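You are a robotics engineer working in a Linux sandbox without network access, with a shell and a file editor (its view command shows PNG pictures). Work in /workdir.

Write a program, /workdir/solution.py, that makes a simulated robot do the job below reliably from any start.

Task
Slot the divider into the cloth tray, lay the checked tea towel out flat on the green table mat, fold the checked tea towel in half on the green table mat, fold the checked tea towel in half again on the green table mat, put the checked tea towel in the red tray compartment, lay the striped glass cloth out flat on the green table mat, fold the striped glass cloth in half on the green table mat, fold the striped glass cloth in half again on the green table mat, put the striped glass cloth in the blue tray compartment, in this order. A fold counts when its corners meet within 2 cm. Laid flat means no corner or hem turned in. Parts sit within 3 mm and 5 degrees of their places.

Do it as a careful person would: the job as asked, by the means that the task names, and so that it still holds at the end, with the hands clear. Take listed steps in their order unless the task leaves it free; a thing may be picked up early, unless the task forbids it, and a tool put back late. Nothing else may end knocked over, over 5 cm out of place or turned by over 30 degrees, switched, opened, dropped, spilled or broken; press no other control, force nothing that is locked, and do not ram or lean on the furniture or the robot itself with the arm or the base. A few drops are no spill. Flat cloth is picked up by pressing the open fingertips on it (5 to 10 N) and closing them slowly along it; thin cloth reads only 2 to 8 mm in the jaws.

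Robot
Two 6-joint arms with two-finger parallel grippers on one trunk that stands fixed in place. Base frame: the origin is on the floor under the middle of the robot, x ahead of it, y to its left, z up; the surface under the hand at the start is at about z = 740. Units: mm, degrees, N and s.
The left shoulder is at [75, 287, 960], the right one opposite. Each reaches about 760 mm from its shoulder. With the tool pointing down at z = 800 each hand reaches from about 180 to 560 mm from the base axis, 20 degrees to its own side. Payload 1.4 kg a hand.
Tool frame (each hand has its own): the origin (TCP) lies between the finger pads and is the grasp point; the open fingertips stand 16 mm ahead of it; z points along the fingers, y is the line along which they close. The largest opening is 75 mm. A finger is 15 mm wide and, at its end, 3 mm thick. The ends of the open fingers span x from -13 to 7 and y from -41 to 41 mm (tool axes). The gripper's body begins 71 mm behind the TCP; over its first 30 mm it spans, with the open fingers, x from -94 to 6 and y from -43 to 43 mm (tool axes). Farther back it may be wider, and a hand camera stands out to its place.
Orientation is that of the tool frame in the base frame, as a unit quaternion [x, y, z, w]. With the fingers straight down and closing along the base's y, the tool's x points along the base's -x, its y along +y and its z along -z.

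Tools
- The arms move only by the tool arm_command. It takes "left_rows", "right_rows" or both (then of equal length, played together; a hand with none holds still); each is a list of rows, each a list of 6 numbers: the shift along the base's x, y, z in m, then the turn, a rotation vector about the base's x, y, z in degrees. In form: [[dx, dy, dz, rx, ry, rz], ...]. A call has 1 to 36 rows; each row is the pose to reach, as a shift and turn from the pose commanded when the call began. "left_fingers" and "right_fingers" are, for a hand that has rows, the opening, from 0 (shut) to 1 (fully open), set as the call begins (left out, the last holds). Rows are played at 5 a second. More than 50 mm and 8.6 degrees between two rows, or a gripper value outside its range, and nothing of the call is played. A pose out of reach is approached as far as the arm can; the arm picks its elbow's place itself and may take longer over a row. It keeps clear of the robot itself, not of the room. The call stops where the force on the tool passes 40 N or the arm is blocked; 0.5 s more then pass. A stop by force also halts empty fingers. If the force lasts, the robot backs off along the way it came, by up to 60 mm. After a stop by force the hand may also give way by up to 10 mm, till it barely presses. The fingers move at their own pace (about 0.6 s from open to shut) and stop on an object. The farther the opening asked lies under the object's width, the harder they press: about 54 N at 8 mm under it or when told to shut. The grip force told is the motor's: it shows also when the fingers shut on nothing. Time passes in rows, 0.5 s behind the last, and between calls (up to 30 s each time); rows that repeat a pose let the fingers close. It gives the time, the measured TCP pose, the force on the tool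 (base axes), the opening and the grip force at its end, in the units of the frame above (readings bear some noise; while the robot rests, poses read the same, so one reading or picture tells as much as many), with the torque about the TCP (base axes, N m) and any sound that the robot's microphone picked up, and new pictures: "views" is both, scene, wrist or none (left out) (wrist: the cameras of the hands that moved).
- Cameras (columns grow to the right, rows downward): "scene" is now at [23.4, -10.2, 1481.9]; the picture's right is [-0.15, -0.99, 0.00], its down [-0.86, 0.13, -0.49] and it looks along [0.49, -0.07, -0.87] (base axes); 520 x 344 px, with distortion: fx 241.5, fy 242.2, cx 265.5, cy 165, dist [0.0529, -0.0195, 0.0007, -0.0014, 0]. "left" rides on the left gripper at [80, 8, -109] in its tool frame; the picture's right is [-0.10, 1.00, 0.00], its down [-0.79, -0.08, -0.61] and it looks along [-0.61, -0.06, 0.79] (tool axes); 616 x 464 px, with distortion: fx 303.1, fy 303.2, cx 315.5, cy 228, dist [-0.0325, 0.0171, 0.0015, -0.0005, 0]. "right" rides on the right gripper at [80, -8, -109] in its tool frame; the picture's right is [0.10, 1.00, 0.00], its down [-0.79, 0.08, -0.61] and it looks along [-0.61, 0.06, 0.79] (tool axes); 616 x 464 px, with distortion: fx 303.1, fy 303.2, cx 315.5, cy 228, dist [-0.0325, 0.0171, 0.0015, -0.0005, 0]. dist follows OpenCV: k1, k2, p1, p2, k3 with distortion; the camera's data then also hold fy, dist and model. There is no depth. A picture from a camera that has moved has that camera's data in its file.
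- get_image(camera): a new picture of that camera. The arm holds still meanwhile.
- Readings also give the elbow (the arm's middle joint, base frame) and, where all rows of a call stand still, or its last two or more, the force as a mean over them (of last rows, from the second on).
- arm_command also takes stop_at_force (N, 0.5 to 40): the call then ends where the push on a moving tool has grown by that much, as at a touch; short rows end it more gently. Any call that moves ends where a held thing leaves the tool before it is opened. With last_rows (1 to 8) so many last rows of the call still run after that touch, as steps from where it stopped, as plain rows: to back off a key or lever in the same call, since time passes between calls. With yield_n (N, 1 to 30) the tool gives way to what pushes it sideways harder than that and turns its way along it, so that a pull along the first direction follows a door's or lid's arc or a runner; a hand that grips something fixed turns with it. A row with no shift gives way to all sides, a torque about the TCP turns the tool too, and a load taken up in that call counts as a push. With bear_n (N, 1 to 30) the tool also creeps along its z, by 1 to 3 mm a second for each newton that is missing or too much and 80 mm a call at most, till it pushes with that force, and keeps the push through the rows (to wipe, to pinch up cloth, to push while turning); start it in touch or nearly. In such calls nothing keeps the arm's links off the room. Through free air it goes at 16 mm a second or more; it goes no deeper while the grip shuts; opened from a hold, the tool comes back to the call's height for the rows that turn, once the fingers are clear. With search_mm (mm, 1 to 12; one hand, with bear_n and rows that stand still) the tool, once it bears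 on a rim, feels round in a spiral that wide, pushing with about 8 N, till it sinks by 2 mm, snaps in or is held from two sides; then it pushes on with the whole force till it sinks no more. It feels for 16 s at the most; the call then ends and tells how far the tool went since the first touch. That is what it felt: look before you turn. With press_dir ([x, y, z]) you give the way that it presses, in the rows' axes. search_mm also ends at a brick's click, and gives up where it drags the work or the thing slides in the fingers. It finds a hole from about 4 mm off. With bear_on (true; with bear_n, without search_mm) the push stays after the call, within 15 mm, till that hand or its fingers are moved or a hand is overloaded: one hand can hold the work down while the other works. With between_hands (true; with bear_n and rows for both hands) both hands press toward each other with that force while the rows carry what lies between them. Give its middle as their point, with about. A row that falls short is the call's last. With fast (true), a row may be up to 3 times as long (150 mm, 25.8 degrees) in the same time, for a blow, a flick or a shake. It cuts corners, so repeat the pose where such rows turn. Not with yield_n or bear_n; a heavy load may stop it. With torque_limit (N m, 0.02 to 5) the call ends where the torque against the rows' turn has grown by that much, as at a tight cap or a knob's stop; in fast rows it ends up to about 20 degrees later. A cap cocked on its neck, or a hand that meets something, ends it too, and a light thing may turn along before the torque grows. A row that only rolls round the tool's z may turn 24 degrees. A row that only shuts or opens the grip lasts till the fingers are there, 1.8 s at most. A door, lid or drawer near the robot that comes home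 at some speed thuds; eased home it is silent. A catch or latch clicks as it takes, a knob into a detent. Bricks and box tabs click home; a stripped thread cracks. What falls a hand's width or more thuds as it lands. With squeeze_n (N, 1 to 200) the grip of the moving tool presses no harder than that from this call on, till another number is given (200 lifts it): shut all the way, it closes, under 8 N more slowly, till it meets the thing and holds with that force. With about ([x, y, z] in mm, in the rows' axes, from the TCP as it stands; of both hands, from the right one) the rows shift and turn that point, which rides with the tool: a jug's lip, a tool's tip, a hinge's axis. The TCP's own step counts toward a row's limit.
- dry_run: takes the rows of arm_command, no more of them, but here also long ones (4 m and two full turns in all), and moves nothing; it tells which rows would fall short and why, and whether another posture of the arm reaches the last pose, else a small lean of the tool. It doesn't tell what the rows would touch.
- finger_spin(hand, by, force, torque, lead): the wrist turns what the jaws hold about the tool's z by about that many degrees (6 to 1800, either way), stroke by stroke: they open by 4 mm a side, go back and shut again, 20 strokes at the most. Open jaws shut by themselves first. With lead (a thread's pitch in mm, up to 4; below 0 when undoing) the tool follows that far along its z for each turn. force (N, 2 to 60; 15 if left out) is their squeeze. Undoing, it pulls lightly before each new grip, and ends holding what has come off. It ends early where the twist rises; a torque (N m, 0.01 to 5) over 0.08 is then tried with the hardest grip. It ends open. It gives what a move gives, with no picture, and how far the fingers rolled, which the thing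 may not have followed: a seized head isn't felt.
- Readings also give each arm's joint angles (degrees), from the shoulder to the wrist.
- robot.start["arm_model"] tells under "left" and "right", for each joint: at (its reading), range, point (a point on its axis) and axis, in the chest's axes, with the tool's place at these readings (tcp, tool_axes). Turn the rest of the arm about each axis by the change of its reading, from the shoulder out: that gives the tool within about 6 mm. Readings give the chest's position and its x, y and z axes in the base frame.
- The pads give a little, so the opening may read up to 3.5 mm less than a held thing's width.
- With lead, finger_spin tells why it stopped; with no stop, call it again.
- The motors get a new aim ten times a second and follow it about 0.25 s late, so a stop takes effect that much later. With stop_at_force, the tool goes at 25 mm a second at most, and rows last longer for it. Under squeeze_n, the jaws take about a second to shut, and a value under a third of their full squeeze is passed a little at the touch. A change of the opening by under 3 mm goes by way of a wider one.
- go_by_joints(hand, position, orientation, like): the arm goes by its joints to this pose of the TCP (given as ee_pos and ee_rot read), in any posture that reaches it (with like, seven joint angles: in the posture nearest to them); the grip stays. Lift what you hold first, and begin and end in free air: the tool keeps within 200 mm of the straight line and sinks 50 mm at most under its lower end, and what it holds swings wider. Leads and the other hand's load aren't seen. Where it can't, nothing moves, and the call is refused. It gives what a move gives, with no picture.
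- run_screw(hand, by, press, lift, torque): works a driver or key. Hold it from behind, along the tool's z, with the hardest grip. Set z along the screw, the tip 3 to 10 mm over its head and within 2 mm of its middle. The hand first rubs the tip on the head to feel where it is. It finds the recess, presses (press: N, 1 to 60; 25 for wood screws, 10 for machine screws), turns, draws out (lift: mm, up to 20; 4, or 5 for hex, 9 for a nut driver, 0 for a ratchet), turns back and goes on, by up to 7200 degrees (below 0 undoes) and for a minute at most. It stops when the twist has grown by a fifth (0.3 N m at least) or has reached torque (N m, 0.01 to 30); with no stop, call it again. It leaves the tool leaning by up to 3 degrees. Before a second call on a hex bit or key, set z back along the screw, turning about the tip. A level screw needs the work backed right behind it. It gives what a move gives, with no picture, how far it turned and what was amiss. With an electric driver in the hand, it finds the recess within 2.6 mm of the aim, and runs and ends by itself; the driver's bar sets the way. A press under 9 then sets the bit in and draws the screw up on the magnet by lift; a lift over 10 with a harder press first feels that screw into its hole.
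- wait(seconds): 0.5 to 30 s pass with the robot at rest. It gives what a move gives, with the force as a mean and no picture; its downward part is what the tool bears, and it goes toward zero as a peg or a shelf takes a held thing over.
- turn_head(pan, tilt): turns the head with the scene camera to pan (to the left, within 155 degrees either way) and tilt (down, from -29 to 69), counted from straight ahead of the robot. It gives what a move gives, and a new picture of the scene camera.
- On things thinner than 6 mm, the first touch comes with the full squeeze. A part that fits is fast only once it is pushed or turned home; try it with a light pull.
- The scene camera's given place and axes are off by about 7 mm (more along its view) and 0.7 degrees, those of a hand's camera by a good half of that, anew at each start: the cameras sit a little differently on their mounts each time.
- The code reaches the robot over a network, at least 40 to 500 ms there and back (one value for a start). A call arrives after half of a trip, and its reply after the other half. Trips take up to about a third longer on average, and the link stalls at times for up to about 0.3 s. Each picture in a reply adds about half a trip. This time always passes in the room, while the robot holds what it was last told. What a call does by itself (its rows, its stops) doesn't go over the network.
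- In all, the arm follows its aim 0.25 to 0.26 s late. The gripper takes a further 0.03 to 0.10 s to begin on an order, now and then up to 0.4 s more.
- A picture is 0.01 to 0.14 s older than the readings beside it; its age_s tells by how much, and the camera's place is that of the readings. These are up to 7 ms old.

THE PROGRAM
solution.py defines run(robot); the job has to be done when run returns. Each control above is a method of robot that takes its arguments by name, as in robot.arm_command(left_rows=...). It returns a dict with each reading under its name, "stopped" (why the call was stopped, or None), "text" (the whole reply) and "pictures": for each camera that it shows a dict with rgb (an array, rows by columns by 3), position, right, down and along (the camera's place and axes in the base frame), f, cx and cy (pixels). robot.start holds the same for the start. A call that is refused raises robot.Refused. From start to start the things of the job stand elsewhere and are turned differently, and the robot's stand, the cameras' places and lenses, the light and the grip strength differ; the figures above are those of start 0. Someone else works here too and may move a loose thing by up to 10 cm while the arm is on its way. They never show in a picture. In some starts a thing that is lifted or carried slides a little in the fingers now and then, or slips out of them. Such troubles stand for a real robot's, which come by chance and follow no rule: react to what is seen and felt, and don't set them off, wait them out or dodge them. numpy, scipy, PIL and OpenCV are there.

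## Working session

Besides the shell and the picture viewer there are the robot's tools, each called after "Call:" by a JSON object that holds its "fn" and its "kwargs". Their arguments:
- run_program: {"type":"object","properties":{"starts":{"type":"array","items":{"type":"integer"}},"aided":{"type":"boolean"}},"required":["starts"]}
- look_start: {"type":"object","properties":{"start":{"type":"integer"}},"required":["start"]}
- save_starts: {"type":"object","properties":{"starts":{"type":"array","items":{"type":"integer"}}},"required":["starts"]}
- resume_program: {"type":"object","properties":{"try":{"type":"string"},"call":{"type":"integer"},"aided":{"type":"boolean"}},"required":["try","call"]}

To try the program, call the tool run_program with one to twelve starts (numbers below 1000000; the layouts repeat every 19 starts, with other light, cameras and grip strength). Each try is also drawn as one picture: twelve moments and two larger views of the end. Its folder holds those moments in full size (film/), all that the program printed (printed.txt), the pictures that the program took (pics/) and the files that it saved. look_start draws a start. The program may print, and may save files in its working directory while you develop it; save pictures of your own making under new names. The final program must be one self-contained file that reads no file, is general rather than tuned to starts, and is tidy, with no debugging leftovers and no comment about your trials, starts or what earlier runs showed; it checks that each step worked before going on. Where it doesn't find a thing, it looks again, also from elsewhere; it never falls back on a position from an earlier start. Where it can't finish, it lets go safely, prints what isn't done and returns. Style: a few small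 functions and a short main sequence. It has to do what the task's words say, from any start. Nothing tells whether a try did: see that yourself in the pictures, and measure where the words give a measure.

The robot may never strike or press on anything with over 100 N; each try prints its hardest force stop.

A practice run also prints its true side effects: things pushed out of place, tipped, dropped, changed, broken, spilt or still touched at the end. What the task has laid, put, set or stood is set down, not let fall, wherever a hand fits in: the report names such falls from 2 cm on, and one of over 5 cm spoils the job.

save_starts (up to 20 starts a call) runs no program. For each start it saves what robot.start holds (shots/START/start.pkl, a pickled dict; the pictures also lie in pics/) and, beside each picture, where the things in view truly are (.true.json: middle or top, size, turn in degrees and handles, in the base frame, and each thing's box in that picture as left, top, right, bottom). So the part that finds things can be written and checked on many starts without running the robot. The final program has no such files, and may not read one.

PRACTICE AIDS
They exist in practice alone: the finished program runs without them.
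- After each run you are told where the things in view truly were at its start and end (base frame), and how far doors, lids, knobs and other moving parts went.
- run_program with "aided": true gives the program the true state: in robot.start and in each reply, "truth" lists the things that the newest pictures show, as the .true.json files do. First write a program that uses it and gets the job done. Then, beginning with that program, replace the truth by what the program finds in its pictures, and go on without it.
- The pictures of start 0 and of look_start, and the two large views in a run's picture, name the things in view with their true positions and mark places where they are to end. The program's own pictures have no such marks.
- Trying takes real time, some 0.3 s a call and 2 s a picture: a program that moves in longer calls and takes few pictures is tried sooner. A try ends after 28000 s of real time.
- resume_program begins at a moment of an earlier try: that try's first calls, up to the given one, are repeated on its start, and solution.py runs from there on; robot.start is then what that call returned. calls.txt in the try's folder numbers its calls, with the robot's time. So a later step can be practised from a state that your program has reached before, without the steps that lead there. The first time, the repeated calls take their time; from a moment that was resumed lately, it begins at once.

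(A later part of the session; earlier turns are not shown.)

```bash
cd /workdir; cat dev/p1_core.py dev/p2_divider.py
```

```text
import re

import cv2
import numpy as np
from scipy import ndimage as ndi
from scipy.optimize import least_squares
from scipy.spatial.transform import Rotation

# Lengths are mm and angles degrees. The frame is the base frame as the head camera sees the mat in it.
TABLE_Z, MAT_Z = 740.0, 741.0
MAT_SIZE = (560.0, 440.0)
TIP = np.array([7.0, 0.0, 16.0])                    # between the fingertips' points, in tool axes
TIP_EDGES = np.array([[7.2, -39, 16], [7.2, 39, 16]])  # what a hand camera sees as the open fingers' points
JOINT_STIFFNESS = np.array([80.0, 80, 80, 10, 10, 10])  # N m per radian
WHITE = 190.0                                       # the table's grey level in a balanced picture
UP = np.array([0.0, 0.0, 1.0])


class Trouble(Exception):
    """A step that could not be done."""


class Mishap(Exception):
    """A move or grasp that went wrong, after which the step may be tried again."""


# ---------------------------------------------------------------- geometry

def turn(vector):
    """Rotation matrix of a rotation vector in degrees."""
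    return cv2.Rodrigues(np.radians(np.asarray(vector, float)))[0]


def turn_vector(matrix):
    return Rotation.from_matrix(matrix).as_rotvec(degrees=True)


def unit(vector):
    return np.asarray(vector, float) / (np.linalg.norm(vector) + 1e-9)


def heading(vector):
    return float(np.degrees(np.arctan2(vector[1], vector[0])))


def towards(angle):
    return np.array([np.cos(np.radians(angle)), np.sin(np.radians(angle))])


def left_of(vector):
    return np.array([-vector[1], vector[0]])


def wrap(angle, period=360.0):
    return (angle + period / 2) % period - period / 2


def at(xy, z):
    return np.array([xy[0], xy[1], z], float)


def facing(yaw, lean=0.0):
    """Fingers down and closing across `yaw`, their tips swung towards `yaw` by `lean`."""
    return turn([0, 0, yaw]) @ turn([0, -lean, 0]) @ np.diag([-1.0, 1.0, -1.0])


def between(a, b, share):
    return a[0] + (b[0] - a[0]) * share, turn(turn_vector(b[1] @ a[1].T) * share) @ a[1]


def steps_between(a, b, shift, angle):
    return 1 + int(max(np.linalg.norm(b[0] - a[0]) / shift, np.linalg.norm(turn_vector(b[1] @ a[1].T)) / angle))


def row_between(a, b):
    return np.r_[(b[0] - a[0]) / 1000, turn_vector(b[1] @ a[1].T)].tolist()


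def rectangle(centre, yaw, size):
    """Corners, anticlockwise from the far right one."""
    along, across = towards(yaw) * size[0] / 2, towards(yaw + 90) * size[1] / 2
    return np.array([centre[:2] + a * along + b * across for a, b in ((1, -1), (1, 1), (-1, 1), (-1, -1))])


def within(corners, places, margin=0.0):
    """Which places lie within an anticlockwise polygon."""
    return np.all([(places - a) @ left_of(unit(b - a)) > margin for a, b in zip(corners, np.roll(corners, -1, 0))], 0)


# ---------------------------------------------------------------- pictures

class View:
    """A picture with its camera; `white` is the colour that this camera gives the table."""

    def __init__(self, picture, white=WHITE):
        self.rgb = np.clip(np.asarray(picture["rgb"]) * (WHITE / white), 0, 255).astype(np.uint8)
        self.place = np.array(picture["position"], float)
        self.axes = Rotation.from_matrix(np.array([picture[k] for k in ("right", "down", "along")]).T).as_matrix()
        self.lens = np.array([[picture["f"], 0, picture["cx"]],
                              [0, picture.get("fy", picture["f"]), picture["cy"]], [0, 0, 1.0]])
        self.dist = np.array(picture.get("dist", np.zeros(5)), float)

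    def rays(self, pixels):
        pixels = np.asarray(pixels, float).reshape(-1, 1, 2)
        flat = (cv2.undistortPoints(pixels, self.lens, self.dist) if len(pixels) else pixels).reshape(-1, 2)
        return np.c_[flat, np.ones(len(flat))]

    def ground(self, pixels, z):
        """Where the pixels' rays meet the level z."""
        rays = self.rays(pixels) @ self.axes.T
        return (self.place + rays * ((z - self.place[2]) / np.minimum(rays[:, 2:], -1e-3)))[:, :2]

    def pixels(self, points):
        local = (np.asarray(points, float).reshape(-1, 3) - self.place) @ self.axes
        x, y = np.clip(local[:, :2] / np.maximum(local[:, 2:], 1.0), -1.6, 1.6).T
        k1, k2, p1, p2, k3 = self.dist
        r2 = x * x + y * y
        radial = 1 + r2 * (k1 + r2 * (k2 + r2 * k3))
        bent = np.c_[x * radial + 2 * p1 * x * y + p2 * (r2 + 2 * x * x), y * radial + p1 * (r2 + 2 * y * y) + 2 * p2 * x * y]
        return bent * np.diag(self.lens)[:2] + self.lens[:2, 2]

    def colours(self, places, z):
        """The colours seen at these places of the level z."""
        pixels = self.pixels(np.c_[places, np.full(len(places), z)]).T[::-1]
        return np.stack([ndi.map_coordinates(self.rgb[..., c].astype(float), pixels, order=1) for c in range(3)], -1)


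class Plan:
    """A picture redrawn as a map of the table."""

    def __init__(self, view, z=MAT_Z + 2, step=2.0, box=(230, 890, -300, 520)):
        self.origin, self.step = np.array([box[0], box[2]], float), step
        self.places = np.stack(np.meshgrid(np.arange(*box[:2], step), np.arange(*box[2:], step), indexing="ij"), -1)
        pixels = view.pixels(np.c_[self.places.reshape(-1, 2), np.full(self.places[..., 0].size, z)])
        self.pixels = pixels.reshape(self.places.shape).astype(np.float32)
        self.seen = ((self.pixels > 1) & (self.pixels < np.array(view.rgb.shape[1::-1]) - 2)).all(2)
        self.rgb = self.redraw(view.rgb)

    def redraw(self, image):
        return cv2.remap(image, self.pixels, None, cv2.INTER_CUBIC)

    def border(self, mask):
        contours, _ = cv2.findContours(mask.astype(np.uint8), cv2.RETR_EXTERNAL, cv2.CHAIN_APPROX_NONE)
        return self.origin + self.step * max(contours, key=cv2.contourArea)[:, 0, ::-1]


def remounted(place, axes, shift):
    """A camera pose moved by six numbers in its own axes."""
    return place + axes @ shift[:3], axes @ turn(shift[3:6])


def blobs(mask, least):
    labels, count = ndi.label(mask)
    return np.isin(labels, 1 + np.flatnonzero(np.bincount(labels.ravel(), minlength=count + 1)[1:] >= least))


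def is_green(rgb):
    r, g, b = cv2.GaussianBlur(rgb.astype(np.float32), (0, 0), 0.7).transpose(2, 0, 1)
    return (g - (r + b) / 2 > 0.11 * ((r + g + b) / 3 + 15)) & (g > 1.04 * r) & (g > 1.04 * b)


def dyed(rgb, colour, depth=1.35):
    r, g, b = cv2.GaussianBlur(rgb.astype(np.float32), (0, 0), 0.7).transpose(2, 0, 1) + 8
    return (r > depth * g) & (g < 1.35 * b) if colour == "red" else (b > 1.25 * r) & (b > 1.1 * g)


def outline(rgb, mask, reach=4.0):
    """The mask's border to a fraction of a pixel, its outward normals, and the colours inside and outside."""
    gy, gx = np.gradient(cv2.GaussianBlur(mask.astype(np.float32), (0, 0), 2.0))
    v, u = np.nonzero(mask & ~ndi.binary_erosion(mask, border_value=1))
    normals = -np.c_[gx[v, u], gy[v, u]]
    normals /= np.linalg.norm(normals, axis=1, keepdims=True) + 1e-9
    steps = np.arange(-reach + 0.5, reach + 0.6, 0.5)
    line = np.c_[u, v][:, None] + normals[:, None] * steps[:, None]
    colours = np.stack([ndi.map_coordinates(rgb[..., c].astype(np.float32), [line[..., 1], line[..., 0]], order=1)
                        for c in range(3)], -1)
    inner, outer = colours[:, :3].mean(1), colours[:, -3:].mean(1)
    change = inner - outer
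    share = ((colours - outer[:, None]) * change[:, None]).sum(2) / ((change ** 2).sum(1, keepdims=True) + 1e-6)
    points = np.c_[u, v] + normals * (steps[0] - 0.25 + 0.5 * np.clip(share, 0, 1).sum(1))[:, None]
    keep = (line.min((1, 2)) > 1) & (line.max(1) < np.array(mask.shape[::-1]) - 2).all(1)
    return points[keep], normals[keep], inner[keep], outer[keep]


def straight_run(points, tolerance):
    """Which of the points lie on their best line."""
    pairs = np.random.default_rng(0).integers(len(points), size=(120, 2))
    steps = points[pairs[:, 1]] - points[pairs[:, 0]]
    lengths = np.linalg.norm(steps, axis=1, keepdims=True)
    normals = steps[:, ::-1] * [-1, 1] / (lengths + 1e-12)
    near = (np.abs(((points - points[pairs[:, :1]]) * normals[:, None]).sum(2)) < tolerance) & (lengths > 0)
    return near[near.sum(1).argmax()]


def side_lines(view, points, normals, z, yaw, least=40):
    """Sorts border pixels to the sides of a level rectangle; gives (side, ray) for two points of each side."""
    if len(points) < least:
        return []
    ground = view.ground(points, z)
    outward = (view.ground(points + normals[:, ::-1] * [1, -1], z) - ground)[:, ::-1] * [1, -1]
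    outward *= np.sign((outward * (view.ground(points + normals, z) - ground)).sum(1, keepdims=True))
    sides = np.round((np.degrees(np.arctan2(outward[:, 1], outward[:, 0])) - yaw) / 90).astype(int) % 4
    found = []
    for side in range(4):
        flat = view.rays(points)[sides == side, :2]
        if len(flat) >= least and len(flat := flat[straight_run(flat, 0.8 / view.lens[0, 0])]) >= least:
            _, spread, axes = np.linalg.svd(flat - flat.mean(0), full_matrices=False)
            found += [(side, np.r_[flat.mean(0) + end * axes[0] * spread[0] / len(flat) ** 0.5, 1]) for end in (-1, 1)]
    return found


def line_errors(place, axes, lines, corners, z):
    """How far, in about pixels, the sighted sides lie from those of a level rectangle."""
    if not lines:
        return np.zeros(0)
    sides, rays = np.array([side for side, _ in lines]), np.array([ray for _, ray in lines])
    corners = np.c_[corners, np.full(4, z)] - place
    planes = np.cross(corners[sides], corners[(sides + 1) % 4]) @ axes
    return 300 * (planes * rays).sum(1) / np.hypot(planes[:, 0], planes[:, 1])


def mat_border(view):
    """Where the mat meets the bare table: pixels, outward normals and the table's colours."""
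    points, normals, inner, outer = outline(view.rgb, blobs(ndi.binary_opening(is_green(view.rgb), iterations=2), 600))
    table = (outer.min(1) > 0.9 * inner[:, 1]) & (np.ptp(outer, axis=1) < 0.33 * outer.max(1))
    return points[table], normals[table], outer[table]


def mat_lines(view, yaw):
    return side_lines(view, *mat_border(view)[:2], MAT_Z, yaw)


def table_colour(pictures):
    """The colour that a camera gives the table: roughly that of its bright pixels, then that beside the mat."""
    colours = np.vstack([np.asarray(picture["rgb"], float)[::4, ::4].reshape(-1, 3) for picture in pictures])
    low, high = np.percentile(colours.min(1), [85, 97])
    rough = np.median(colours[(colours.min(1) >= low) & (colours.min(1) <= high)], axis=0)
    beside = np.vstack([mat_border(View(picture, rough))[2] for picture in pictures])
    return rough / WHITE * np.percentile(beside, 60, axis=0) if len(beside) > 50 else rough


def finger_points(rgb, guesses):
    """The points of the two dark fingers near the guessed pixels."""
    found = []
    for u, v in guesses.astype(int):
        patch = cv2.resize(rgb[v - 35:v + 35, u - 35:u + 35, 1].astype(np.float32), None, fx=4, fy=4,
                           interpolation=cv2.INTER_CUBIC)
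        labels, _ = ndi.label(patch < (np.percentile(patch, 4) + np.median(patch)) / 2)
        if not labels[-1].any():
            return None
        rows, columns = np.nonzero(labels == np.bincount(labels[-1][labels[-1] > 0]).argmax())
        point = rows < rows.min() + 12
        found.append([u - 35.4 + columns[point].mean() / 4, v - 37.4 + rows[point].mean() / 4])
    return np.array(found)


# ---------------------------------------------------------------- arms

class Arm:
    """Kinematics of one arm, and the gap between its readings and where it truly is."""

    JOINTS = [0, 1, 3, 4, 5, 6]
    # Joint offsets, sag of joints 2 to 4, shift of the foot, shift and turn of the camera: expected value and spread.
    USUAL = np.array([0, 0, 0, 0, 0, 0, 0.04, 0.08, 0.25, 0, 0, 0, 0, 0, 0, 0, 0, 0])
    SPREAD = np.array([1, 1, 1, 3, 2.5, 3.5, 0.02, 0.04, 0.15, 14, 12, 4, 4, 4, 8, 0.4, 0.4, 0.4])

    def __init__(self, side, start):
        model, chest = start["arm_model"][side], np.array(start["chest position"])
        self.side, self.sign = side, 1 if side == "left" else -1
        self.zero, self.limits = np.array(model["at"])[self.JOINTS], np.array(model["range"])[self.JOINTS]
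        self.axes = np.array([unit(model["axis"][j]) for j in self.JOINTS])
        self.points, self.tcp = np.array(model["point"])[self.JOINTS] + chest, model["tcp"] + chest
        self.tool = Rotation.from_matrix(np.array(model["tool_axes"]).T).as_matrix()
        self.errors = self.USUAL.copy()
        self.read(start)
        self.told = self.reading       # the commanded pose, in the readings' terms
        self.aim = self.pose           # the true pose that it stands for
        self.push, self.adrift = 0.0, False
        camera = View(start["pictures"][side])
        self.mount = self.reading[1].T @ (camera.place - self.reading[0]), self.reading[1].T @ camera.axes

    def read(self, reply):
        self.reading = (np.array(reply[self.side + "_ee_pos"], float),
                        Rotation.from_quat(reply[self.side + "_ee_rot"]).as_matrix())
        self.joints = np.array(reply[self.side + "_joint angles"], float)[self.JOINTS]
        self.force, self.width = np.array(reply[self.side + "_contact_force"]), reply[self.side + "_width"]

    def chain(self, joints):
        """Tool place and axes, and each joint's point and axis."""
        axes, shift, points, pins = np.eye(3), np.zeros(3), [], []
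        for point, axis, angle in zip(self.points, self.axes, joints - self.zero):
            points.append(axes @ point + shift)
            pins.append(axes @ axis)
            step = turn(axis * angle)
            shift, axes = shift + axes @ (point - step @ point), axes @ step
        return axes @ self.tcp + shift, axes @ self.tool, np.array(points), np.array(pins)

    def bearing(self, place):
        return heading(place[:2] - self.points[0, :2])

    def solve(self, place, axes):
        """Joint angles for a pose, and whether they reach it with room to spare."""
        joints = np.array([self.bearing(place) * self.axes[0, 2], 30, 80, 50, 90, 0])
        joints[5] = wrap(heading(axes[:, 1]) - 90 - self.bearing(place)) * np.sign(self.chain(joints)[3][5, 2])
        for _ in range(25):
            here, tool, points, pins = self.chain(joints)
            miss = np.r_[place - here, 200 * cv2.Rodrigues(axes @ tool.T)[0].ravel()]
            if np.linalg.norm(miss) < 0.2:
                return joints, joints[2] > 22
            slopes = np.vstack([np.cross(pins, here - points).T, 200 * pins.T])
            step = np.degrees(np.linalg.solve(slopes.T @ slopes + 25 * np.eye(6), slopes.T @ miss))
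            joints = np.clip(joints + step * min(1, 25 / np.abs(step).max()), self.limits[:, 0] + 3, self.limits[:, 1] - 3)
        return joints, False

    def gap(self, joints, errors=None):
        """The turn and shift that take read places to true ones in this posture."""
        errors = self.errors if errors is None else errors
< truncated lines 318-498 >
...f len(lines) < 8:
            continue

        def misfit(x):
            seen = line_errors(*remounted(view.place, view.axes, x[3:]), lines, rectangle(x, x[2], MAT_SIZE), MAT_Z)
            return np.r_[seen / 0.3, x[3:] / [7, 7, 14, 0.7, 0.7, 0.7]]

        fit = least_squares(misfit, np.r_[centre, wrap(angle, 90), np.zeros(6)])
        DBG.say("mat", fit.x, fit.fun[:8])  #DBG
        if np.abs(fit.fun).max() < 6:
            rig.mat_centre, rig.mat_yaw, rig.head_shift = fit.x[:2], fit.x[2], fit.x[3:]
            rig.mat = rectangle(rig.mat_centre, rig.mat_yaw, MAT_SIZE)
            return
    raise Trouble("the green mat is not to be seen")


def calibrate(rig, arm):
    """Looks at the mat's edges from several poses to learn where the hand truly is."""
    poses = [(-320, 90, 930, -15, 0), (-290, -10, 900, -60, 0), (-250, 170, 860, -45, 0), (-240, -60, 840, 10, 0),
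             (-130, 130, 870, -95, 0), (-40, 160, 850, -20, 22), (-70, 20, 880, -55, 30), (-250, 120, 1040, -30, 20)]
    pictures, postures = [], []
    for attempt in range(2):
        for ahead, aside, z, yaw, lean in poses:
            place = rig.mat_centre + ahead * towards(rig.mat_yaw) + arm.sign * aside * towards(rig.mat_yaw + 90)
            rig.jump(arm, at(place, z + 25 * attempt), facing(rig.mat_yaw + arm.sign * yaw, lean))
            rig.take(rig.robot.wait(seconds=0.5))
            pictures.append(rig.robot.get_image(camera=arm.side)["pictures"][arm.side])
            postures.append(arm.joints)
        rig.whites[arm.side] = table_colour(pictures)
        views = [View(picture, rig.whites[arm.side]) for picture in pictures]
        sightings = [(view, joints, mat_lines(view, rig.mat_yaw)) for view, joints in zip(views, postures)]
        misfit = arm.calibrate(sightings, rig.mat)
        arm.aim = arm.pose
        DBG.say("cal", arm.side, misfit, arm.errors, [len(s[2]) // 2 for s in sightings])  #DBG
        if misfit < 2.5 and sum(len(s[2]) for s in sightings) >= 24:
            return
    raise Trouble(f"the {arm.side} hand cannot tell its place from the mat")


def find_edge(rig):
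    """Finds the table's edge before the mat, where its brightness ends: a point level with the mat's middle, and the way ahead."""
    arm, near, ahead = rig.right, rig.mat[2:].mean(0), towards(rig.mat_yaw)
    backs, asides = np.arange(3, 120, 0.5), np.arange(-190, 0, 10)
    places = near - backs[:, None] * ahead + asides[:, None, None] * left_of(ahead)
    for height in (860, 900, 940):
        rig.play({arm: [(at(near + 50 * ahead - 130 * left_of(ahead), height), facing(rig.mat_yaw + 90))]}, hold=2, fingers={arm: 75})
        view = rig.look(arm)
        blue = view.colours(places.reshape(-1, 2), TABLE_Z)[:, 2].reshape(places.shape[:2])
        gaps = backs[np.argmax(blue < 0.8 * np.median(blue[:, :12], axis=1, keepdims=True), axis=1)]
        good = straight_run(np.c_[asides, gaps], 1.0)
        DBG.say("TEDGE", gaps)  #DBG
        if good.sum() > 9 and gaps[good].min() > 8:
            slope, gap = np.polyfit(asides[good], gaps[good], 1)
            rig.edge = near - gap * ahead, rig.mat_yaw + np.degrees(slope)
            DBG.say("TEDGE", gap, np.degrees(slope), rig.edge)  #DBG
            return
    raise Trouble("the table's edge is not to be seen")


def search(rig, finder, name, arm):
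    """What the finder makes of the head's picture, or else of the hand's from several places."""
    for place in (None, None, (250, 250, 1030), (330, 100, 1030), (250, 400, 1030)):
        if place:
            rig.play({arm: [(np.array(place) * [1.0, arm.sign, 1.0], facing(0, -8))]}, hold=2)
        found = finder(rig.look(arm if place else None))
        if found is not None:
            return found
        if not place:
            rig.park(wide=True)
    raise Trouble(f"the {name} is not to be seen")
# ---------------------------------------------------------------- tray and divider

FLOOR_Z, RIM_Z = 746.0, 780.0
TRAY_INSIDE = (378.0, 238.0)
FLOOR_SIZE, FLOOR_AT = (173.0, 234.0), {"red": 100.5, "blue": -100.5}
DIVIDER = np.array([236.0, 14.0, 52.0])
BOX = np.array([[x, y, z] for x in (-0.5, 0.5) for y in (-0.5, 0.5) for z in (-0.5, 0.5)])


def beyond(view, rays, corners):
    """By about how many pixels the rays pass outside the convex body with these corners."""
    local = (corners - view.place) @ view.axes
    planes = np.cross(local[:, None], local).reshape(-1, 3)
    planes = planes[((planes @ local.T).max(1) < 1e-3) & planes.any(1)]
    return 300 * (rays @ planes.T / np.hypot(planes[:, 0], planes[:, 1])).max(1)


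def fit_pose(misfit, pose, spread):
    """The pose near the given one that fits best, and its points' median misfit."""
    def errors(x, scale):
        misses = misfit(*remounted(*pose, x * spread))
        return np.r_[np.sign(misses) * scale * np.sqrt(np.log1p((misses / scale) ** 2) * 40 / len(misses)), x]

    x = np.zeros(6)
    for scale in (12, 4, 1.5):
        x = least_squares(errors, x, args=(scale,), max_nfev=15).x
    pose = remounted(*pose, x * spread)
    return pose, np.median(np.abs(misfit(*pose)))


def thinned(points, count=250):
    return points[::len(points) // count + 1]


def fit_tray(view, guess, colours=("red", "blue"), divider=None):
    """The tray's pose (middle of its floor) from where its coloured floors meet wood, or None."""
    rays = {}
    for colour in colours:
        points, _, _, outer = outline(view.rgb, blobs(ndi.binary_opening(dyed(view.rgb, colour, 2.1), iterations=2), 300))
        keep = np.linalg.norm(view.ground(points, FLOOR_Z) - (guess[0] + guess[1][:, 0] * FLOOR_AT[colour])[:2], axis=1) < 175
        if divider:
            keep &= beyond(view, view.rays(points), divider[0] + BOX * DIVIDER @ divider[1].T) > 9
        rays[colour] = view.rays(thinned(points[keep & (outer[:, 1] > 1.15 * outer[:, 2])]))
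    if sum(map(len, rays.values())) < 60:
        return None

    def misfit(place, axes):
        rim = place + (BOX[::2] * [*TRAY_INSIDE, 0] + UP * (RIM_Z - FLOOR_Z)) @ axes.T
        floors = {c: place + (BOX[::2] * [*FLOOR_SIZE, 0] + [FLOOR_AT[c], 0, 0]) @ axes.T for c in rays}
        return np.concatenate([np.maximum(beyond(view, rays[c], floors[c]), beyond(view, rays[c], rim)) for c in rays])

    pose, miss = fit_pose(misfit, guess, np.array([10, 10, 1.5, 0.3, 0.3, 3]))
    DBG.say("tray", pose[0], turn_vector(pose[1]), miss)  #DBG
    return pose if miss < 1.5 else None


def spot_tray(view, yaw, colours=("red", "blue")):
    plan, middles = Plan(view, FLOOR_Z, box=(250, 890, -640, -100)), []
    for colour in colours:
        plain = ndi.distance_transform_edt(dyed(plan.rgb, colour, 1.9) & plan.seen) * plan.step > 35
        if not plain.any():
            return None
        middles.append(plan.places[plain].mean(0))
    yaw = heading(middles[0] - middles[1]) if len(middles) == 2 else yaw
    middle = np.mean([m - FLOOR_AT[c] * towards(yaw) for c, m in zip(colours, middles)], 0)
    return fit_tray(view, (at(middle, FLOOR_Z), turn([0, 0, yaw])), colours)


def is_dark_wood(rgb):
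    r, g, b = cv2.GaussianBlur(rgb.astype(np.float32), (0, 0), 0.8).transpose(2, 0, 1) + 2
    return (g < 85) & (r > 1.02 * g) & (r < 2 * g) & (r > 1.22 * b) & (g > b)


def off_tray(view, rays, tray):
    shell = tray[0] + (BOX * [TRAY_INSIDE[0] + 12, TRAY_INSIDE[1] + 12, RIM_Z - TABLE_Z] + 14 * UP) @ tray[1].T
    return beyond(view, rays, shell) > 1.5


def fit_divider(view, guess, spread, tray=None):
    """The divider's pose (its middle) from its dark outline, leaving out what may be the tray's wall; or None."""
    points, _, inner, outer = outline(view.rgb, blobs(ndi.binary_opening(is_dark_wood(view.rgb)), 60), 3.0)
    if len(points) < 40:
        return None
    rays = view.rays(points)
    near = np.abs(beyond(view, rays, guess[0] + BOX * DIVIDER @ guess[1].T)) < 4 + 4500 / np.linalg.norm(guess[0] - view.place)
    rays = thinned(rays[near & (outer.max(1) > 1.25 * inner.max(1)) & (tray is None or off_tray(view, rays, tray))])
    if len(rays) < 40:
        return None
    pose, miss = fit_pose(lambda place, axes: beyond(view, rays, place + BOX * DIVIDER @ axes.T), guess, np.array(spread))
    DBG.say("divider", pose[0], heading(pose[1][:, 0]), pose[1][2, :2] * 57.3, miss, len(rays))  #DBG
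    DBG.box(view, rays, pose[0] + BOX * DIVIDER @ pose[1].T)  #DBG
    return pose if miss < 1 + 300 / np.linalg.norm(pose[0] - view.place) else None


def spot_divider(view, tray):
    """The divider where it stands outside the tray."""
    z = TABLE_Z + DIVIDER[2] / 2
    plan = Plan(view, z, 3.0, (280, 880, -600, 200))
    free = off_tray(view, view.rays(plan.pixels), tray).reshape(plan.seen.shape)
    dark = plan.redraw(is_dark_wood(view.rgb).astype(np.float32)) * free
    cells, best = np.stack(np.mgrid[-52:53, -52:53], -1) * plan.step, (0.35, None, None)
    for yaw in range(-90, 90, 2):
        along, across = np.abs(cells @ towards(yaw)), np.abs(cells @ towards(yaw + 90))
        bar, ring = (along < 130) & (across < 13), (along < 150) & (across < 30)
        score = cv2.filter2D(dark, -1, bar / bar.sum() - 0.5 * (ring & ~bar) / (ring & ~bar).sum())
        if score.max() > best[0]:
            best = score.max(), plan.places.reshape(-1, 2)[score.argmax()], yaw
    DBG.say("bar", best)  #DBG
    return None if best[1] is None else fit_divider(view, (at(best[1], z), turn([0, 0, best[2]])), [8, 8, 0, 0, 0, 3], tray)


# How the hand holds the divider: from above, near the end that its camera sees.
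HOLD = np.array([-62.0, 0.0, 19.0]), facing(0, 20)


def joined(pose, relative):
    return pose[0] + pose[1] @ relative[0], pose[1] @ relative[1]


def inverse(pose):
    return -pose[1].T @ pose[0], pose[1].T


def raised(pose, height):
    return pose[0] + height * UP, pose[1]


def near_divider(rig, tray, divider):
    """Brings the hand up to the standing divider; gives its pose as seen from there, or None."""
    arm = rig.right
    for back, height in ((35, 60), (18, 36)):
        if divider:
            rig.play({arm: [joined(divider, (HOLD[0] + [-back, 0, height], HOLD[1]))]}, hold=2, fingers={arm: 34}, squeeze_n=200)
            divider = fit_divider(rig.look(arm), divider, [8, 8, 0, 0, 0, 3], tray)
    return divider


def grip_divider(rig, divider):
    arm, hold = rig.right, joined(divider, HOLD)
    if rig.play({arm: [raised(hold, 30)]}, fingers={arm: 34}) or rig.play({arm: [hold]}, speed=60, hold=1):
        return False
    rig.grip({arm: 0}, rows=3)
    return 9 < arm.width < 17


def slot_pose(tray, along=0.0, across=0.0, lift=0.0, tilt=0.0, swing=0.0):
    """A pose of the divider, counted from its seat at the lower corner of the end by the mat."""
    seat, corner = tray[1] @ turn([0, 0, -90]), DIVIDER * [0.5, 0, 0.5]
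    axes = seat @ turn([0, 0, swing]) @ turn([0, -tilt, 0])
    return tray[0] + seat @ [along - corner[0], across, lift] + axes @ corner, axes


def slot_state(tray, pose):
    """The five numbers of slot_pose for a pose of the divider."""
    place, axes = joined(inverse(slot_pose(tray)), pose)
    corner = DIVIDER * [0.5, 0, 0.5]
    return np.r_[place + corner - axes @ corner, np.degrees(np.arcsin(axes[2, 0])), heading(axes[:, 0])]


def wiggle(start, end, swing, rows=18):
    """Slot states from start to end, with a swing about them that dies away."""
    return [np.add(start, np.subtract(end, start) * min(1, 1.3 * k / rows)) + np.multiply(swing, np.sin(k * 1.05) * min(1, (rows - k) / 6))
            for k in range(1, rows + 1)]


def insert_divider(rig, tray, short):
    """Lowers one end of the held divider so far short of the wall, draws it into its slot and lowers the other end."""
    arm, held, rim = rig.right, inverse(HOLD), RIM_Z - FLOOR_Z

    def go(states, **options):
        rig.move({arm: [joined(slot_pose(tray, *state), inverse(held)) for state in states]}, **options)
        DBG.say("slot", np.array(states[-1], float), slot_state(tray, joined(arm.pose, held)))  #DBG
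        if arm.width < 9:
            raise Mishap("the divider has left the fingers")
        return slot_state(tray, joined(arm.pose, held))

    rig.move({arm: [raised(arm.aim, max(5.0, RIM_Z + 63 - arm.aim[0][2]))]}, speed=80)
    go([(14, 32, rim + 14, 6, 0)], speed=120, hold=2)
    view = rig.look(arm)
    held = joined(inverse(arm.pose), fit_divider(view, joined(arm.pose, held), [6, 1, 1, 0, 0, 0.5]) or joined(arm.pose, held))
    tray = fit_tray(view, tray, divider=joined(arm.pose, held)) or tray
    DBG.say("held", joined(HOLD, held)[0], turn_vector(joined(HOLD, held)[1]))  #DBG
    go([(short, 0, rim + 12, 6, 0)], speed=60)
    if go(wiggle((short, 0, rim + 4, 6, 0), (short, 0, 20, 6, 0), (0, 4, 0, 0, 0)))[2] > 21.5:
        raise Mishap("the divider's end rests on the rim")
    for start, end, width in ((short, -8, short / 5), (5, -5, 5), (6, -5, 9)):
        if go(wiggle((start, 0, 20, 6, 0), (end, 0, 20, 6, 0), (0, width, 0, 0, 0), 12 if end < -5 else 18))[0] < 2.5:
            break
    if go(wiggle((-7, 0, 20, 6, 0), (-7, 0, 14, 0, 0), (0, 0, 0, 0, 1.5)))[3] > 3:
        go(wiggle((-9, 0, 14, 0, 0), (-9, 0, 14, 0, 0), (0, 0, 0, 0, 3)))
    _, _, lift, tilt, _ = go([(0, 0, -7, 0, 0)], speed=30, hold=2)
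    rig.look(arm)  #DBG
    if lift > 16 or tilt > 1.6:
        raise Mishap("the divider does not go down")


def divider_in_slot(rig, tray):
    """The pose of the divider where it sits or leans in its slot, or None; and whether it is fully down."""
    arm = rig.right
    rig.play({arm: [(at(tray[0][:2] - [40, 0], 880), facing(0, 12))]}, hold=2)
    view = rig.look(arm)
    seat = slot_pose(fit_tray(view, tray, divider=slot_pose(tray)) or tray)
    seen = fit_divider(view, seat, [0, 0, 5, 0, 3, 0])
    return seen, seen is not None and -9 < seen[0][2] - seat[0][2] < 2 and abs(seen[1][2, 0]) < 0.025


def succeeds(step, *arguments):
    try:
        step(*arguments)
    except Mishap as mishap:
        print(f"{step.__name__}: {mishap}")
        DBG.say("MISHAP", step.__name__, mishap)  #DBG
        return False
    return True


def slot_divider(rig):
    arm, leaning = rig.right, None
    for short in (9, 15, 12, 20, 9, 15):
        tray = search(rig, lambda view: spot_tray(view, rig.mat_yaw), "tray", arm)
        if not leaning:
            stand = near_divider(rig, tray, search(rig, lambda view: spot_divider(view, tray), "divider", arm))
        taken = stand and grip_divider(rig, leaning or stand)
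        if taken and not succeeds(insert_divider, rig, tray, short) and arm.width > 9:
            rig.play({arm: [raised(arm.aim, RIM_Z + 85 - arm.aim[0][2]), raised(joined(stand, HOLD), 80), raised(joined(stand, HOLD), -2)]},
                     speed=80, hold=2)
            taken = False
        rig.grip({arm: 34})
        rig.play({arm: [raised(arm.aim, 60)]})
        leaning, seated = divider_in_slot(rig, tray) if taken else (None, False)
        rig.park(wide=True)
        if seated:
            return
    raise Trouble("the divider would not go into its slot")
```

```bash
cd /workdir; cat dev/p3_cloth.py
```

```text
# ---------------------------------------------------------------- seeing cloth

FAR, NEAR = [1, 0], [2, 3]                          # pairs of corners, the left one first


def closed(mask, radius):
    return ndi.distance_transform_edt(ndi.distance_transform_edt(~mask) <= radius) > radius


def cloth_mask(plan, mat, colour):
    """The cloth of that colour: on the mat all that is not green, beside it what its pattern spans."""
    beside_tray = (plan.places - mat[0]) @ unit(mat[1] - mat[0]) > -30
    own = blobs(dyed(plan.rgb, colour) & beside_tray, 60 / plan.step ** 2)
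    other = blobs(dyed(plan.rgb, "blue" if colour == "red" else "red") & beside_tray, 60 / plan.step ** 2)
    mask = closed(own, 24 / plan.step) | within(mat, plan.places, 4) & ~is_green(plan.rgb) & plan.seen
    if other.any():
        mask &= ndi.distance_transform_edt(~own) < ndi.distance_transform_edt(~other)
    labels, count = ndi.label(ndi.binary_opening(mask, iterations=2))
    votes = np.bincount(labels[own], minlength=count + 2)[1:]
    return ndi.binary_fill_holes(labels == 1 + votes.argmax()) if votes.max() * plan.step ** 2 > 1500 else None


def four_corners(border):
    """The widest quadrangle within a border, anticlockwise, with blurred corners sharpened."""
    hull = cv2.convexHull(border.astype(np.float32))[:, 0].astype(float)
    cross = hull[:, None, 0] * hull[:, 1] - hull[:, None, 1] * hull[:, 0]
    areas = cross[:, :, None] + cross[None] + cross.T[:, None]
    i, j = np.unravel_index(np.ptp(areas, axis=2).argmax(), cross.shape)
    corners = hull[[i, areas[i, j].argmin(), j, areas[i, j].argmax()]]
    sharp = corners.copy()
    for k, corner in enumerate(corners):
        distances, lines = np.linalg.norm(border - corner, axis=1), []
        sides = [unit(corners[(k + turn_by) % 4] - corner) for turn_by in (-1, 1)]
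        for side, other in (sides, sides[::-1]):
            run = border[(distances > 10) & (distances < 45) & ((border - corner) @ (side - other) > 0)]
            if len(run) > 5:
                normal = np.linalg.svd(run - run.mean(0))[2][1]
                lines.append(np.r_[normal, normal @ run.mean(0)])
        if len(lines) == 2:
            meeting = np.linalg.lstsq(np.array(lines)[:, :2], np.array(lines)[:, 2], rcond=None)[0]
            if np.linalg.norm(meeting - corner) < 8:
                sharp[k] = meeting
    return sharp


def matched(corners, goal):
    """The corners in the order of the goal's."""
    return max((np.roll(corners, k, 0) for k in range(4)), key=lambda c: ((c - c.mean(0)) * (goal - goal.mean(0))).sum())


def yaw_of(corners):
    return heading(corners[0] + corners[1] - corners[2] - corners[3] - left_of(corners[1] + corners[2] - corners[0] - corners[3]))


def sides_of(corners):
    """Lengths of the far, left, near and right sides."""
    return np.linalg.norm(np.roll(corners, -1, 0) - corners, axis=1)


def cloth_end(view, start, way, floor):
    """How far from the start the cloth gives way to the floor's colour."""
    steps = np.arange(0, 60, 0.5)
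    change = view.colours(start + steps[:, None] * way, MAT_Z + 2) - floor
    contrast = np.linalg.norm(change, axis=1) + np.ptp(change, axis=1)
    first = 1 + np.argmax(np.r_[contrast[1:] < 38, True])
    return steps[np.flatnonzero(contrast[:first] >= contrast[max(first - 12, 0):first].max() / 2)[-1]]


class Shape:
    """A cloth's outline on the table; its corners run anticlockwise from the far right one."""

    def __init__(self, plan, mask, mat):
        self.border, self.area = plan.border(mask), mask.sum() * plan.step ** 2
        self.middle, self.on_mat = plan.places[mask].mean(0), within(mat, plan.places[mask]).mean()
        self.corners = matched(four_corners(self.border), mat)

    def depths(self, points):
        """How far the points lie inside the outline."""
        return np.array([cv2.pointPolygonTest(self.border.astype(np.float32), tuple(map(float, p)), True) for p in points])

    def fit(self, size):
        """The rectangle of that size that hugs the outline best, and by how much each side falls short of it."""
        def outside(pose):
            local = (self.border[::3] - pose[:2]) @ np.array([towards(pose[2]), towards(pose[2] + 90)]).T
            return (np.abs(local) - np.divide(size, 2)).max(1)

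        pose = least_squares(lambda x: np.where((d := outside(x)) > 0, d, -3 * np.log1p(np.abs(d) / 3)),
                             np.r_[self.corners.mean(0), yaw_of(self.corners)], diff_step=None, x_scale=[1, 1, 0.3]).x
        corners = rectangle(pose, pose[2], size)
        return corners, np.array([-self.depths(np.linspace(corners[k], corners[(k + 1) % 4], 25)) for k in range(4)])

    def matches(self, size, slack):
        corners, short = self.fit(size)
        return short.max() < slack and within(corners, self.border, -slack).all()

    def span(self, a, b):
        """Where the line through two points leaves the cloth."""
        along = unit(b - a)
        reach = ((self.border - a) @ along)[np.abs((self.border - a) @ left_of(along)) < 10]
        if len(reach) == 0:
            raise Mishap("the cloth does not lie where it should")
        return a + along * (reach.min() + 2), a + along * (reach.max() - 2)

    def find_hem(self, view, edge):
        """Measures anew, against the floor, the near corners that jut over the table's edge."""
        point, ahead = edge[0], towards(edge[1])
        if ((self.border - point) @ ahead).min() > 8:
            return
        sides = self.span(point + 32 * ahead, point + 32 * ahead - left_of(ahead))
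        for near, far, side, sign in zip(NEAR, FAR, sides, (1, -1)):
            along = unit(self.corners[far] - side)
            outward = sign * left_of(along)
            if (self.span(side - 20 * outward, side - 20 * outward + along)[0] - point) @ ahead < 8:
                lines = side - 32 * along - np.arange(10, 30, 2)[:, None] * outward
                floor = np.median(view.colours(lines - 60 * along, MAT_Z), axis=0)
                corner = side - (32 + np.median([cloth_end(view, start, -along, floor) for start in lines])) * along
                shift = cloth_end(view, corner + 5 * along - 25 * outward, outward, floor) - 25
                self.corners[near] = corner + (shift if -12 < shift < 3 else -4) * outward
```

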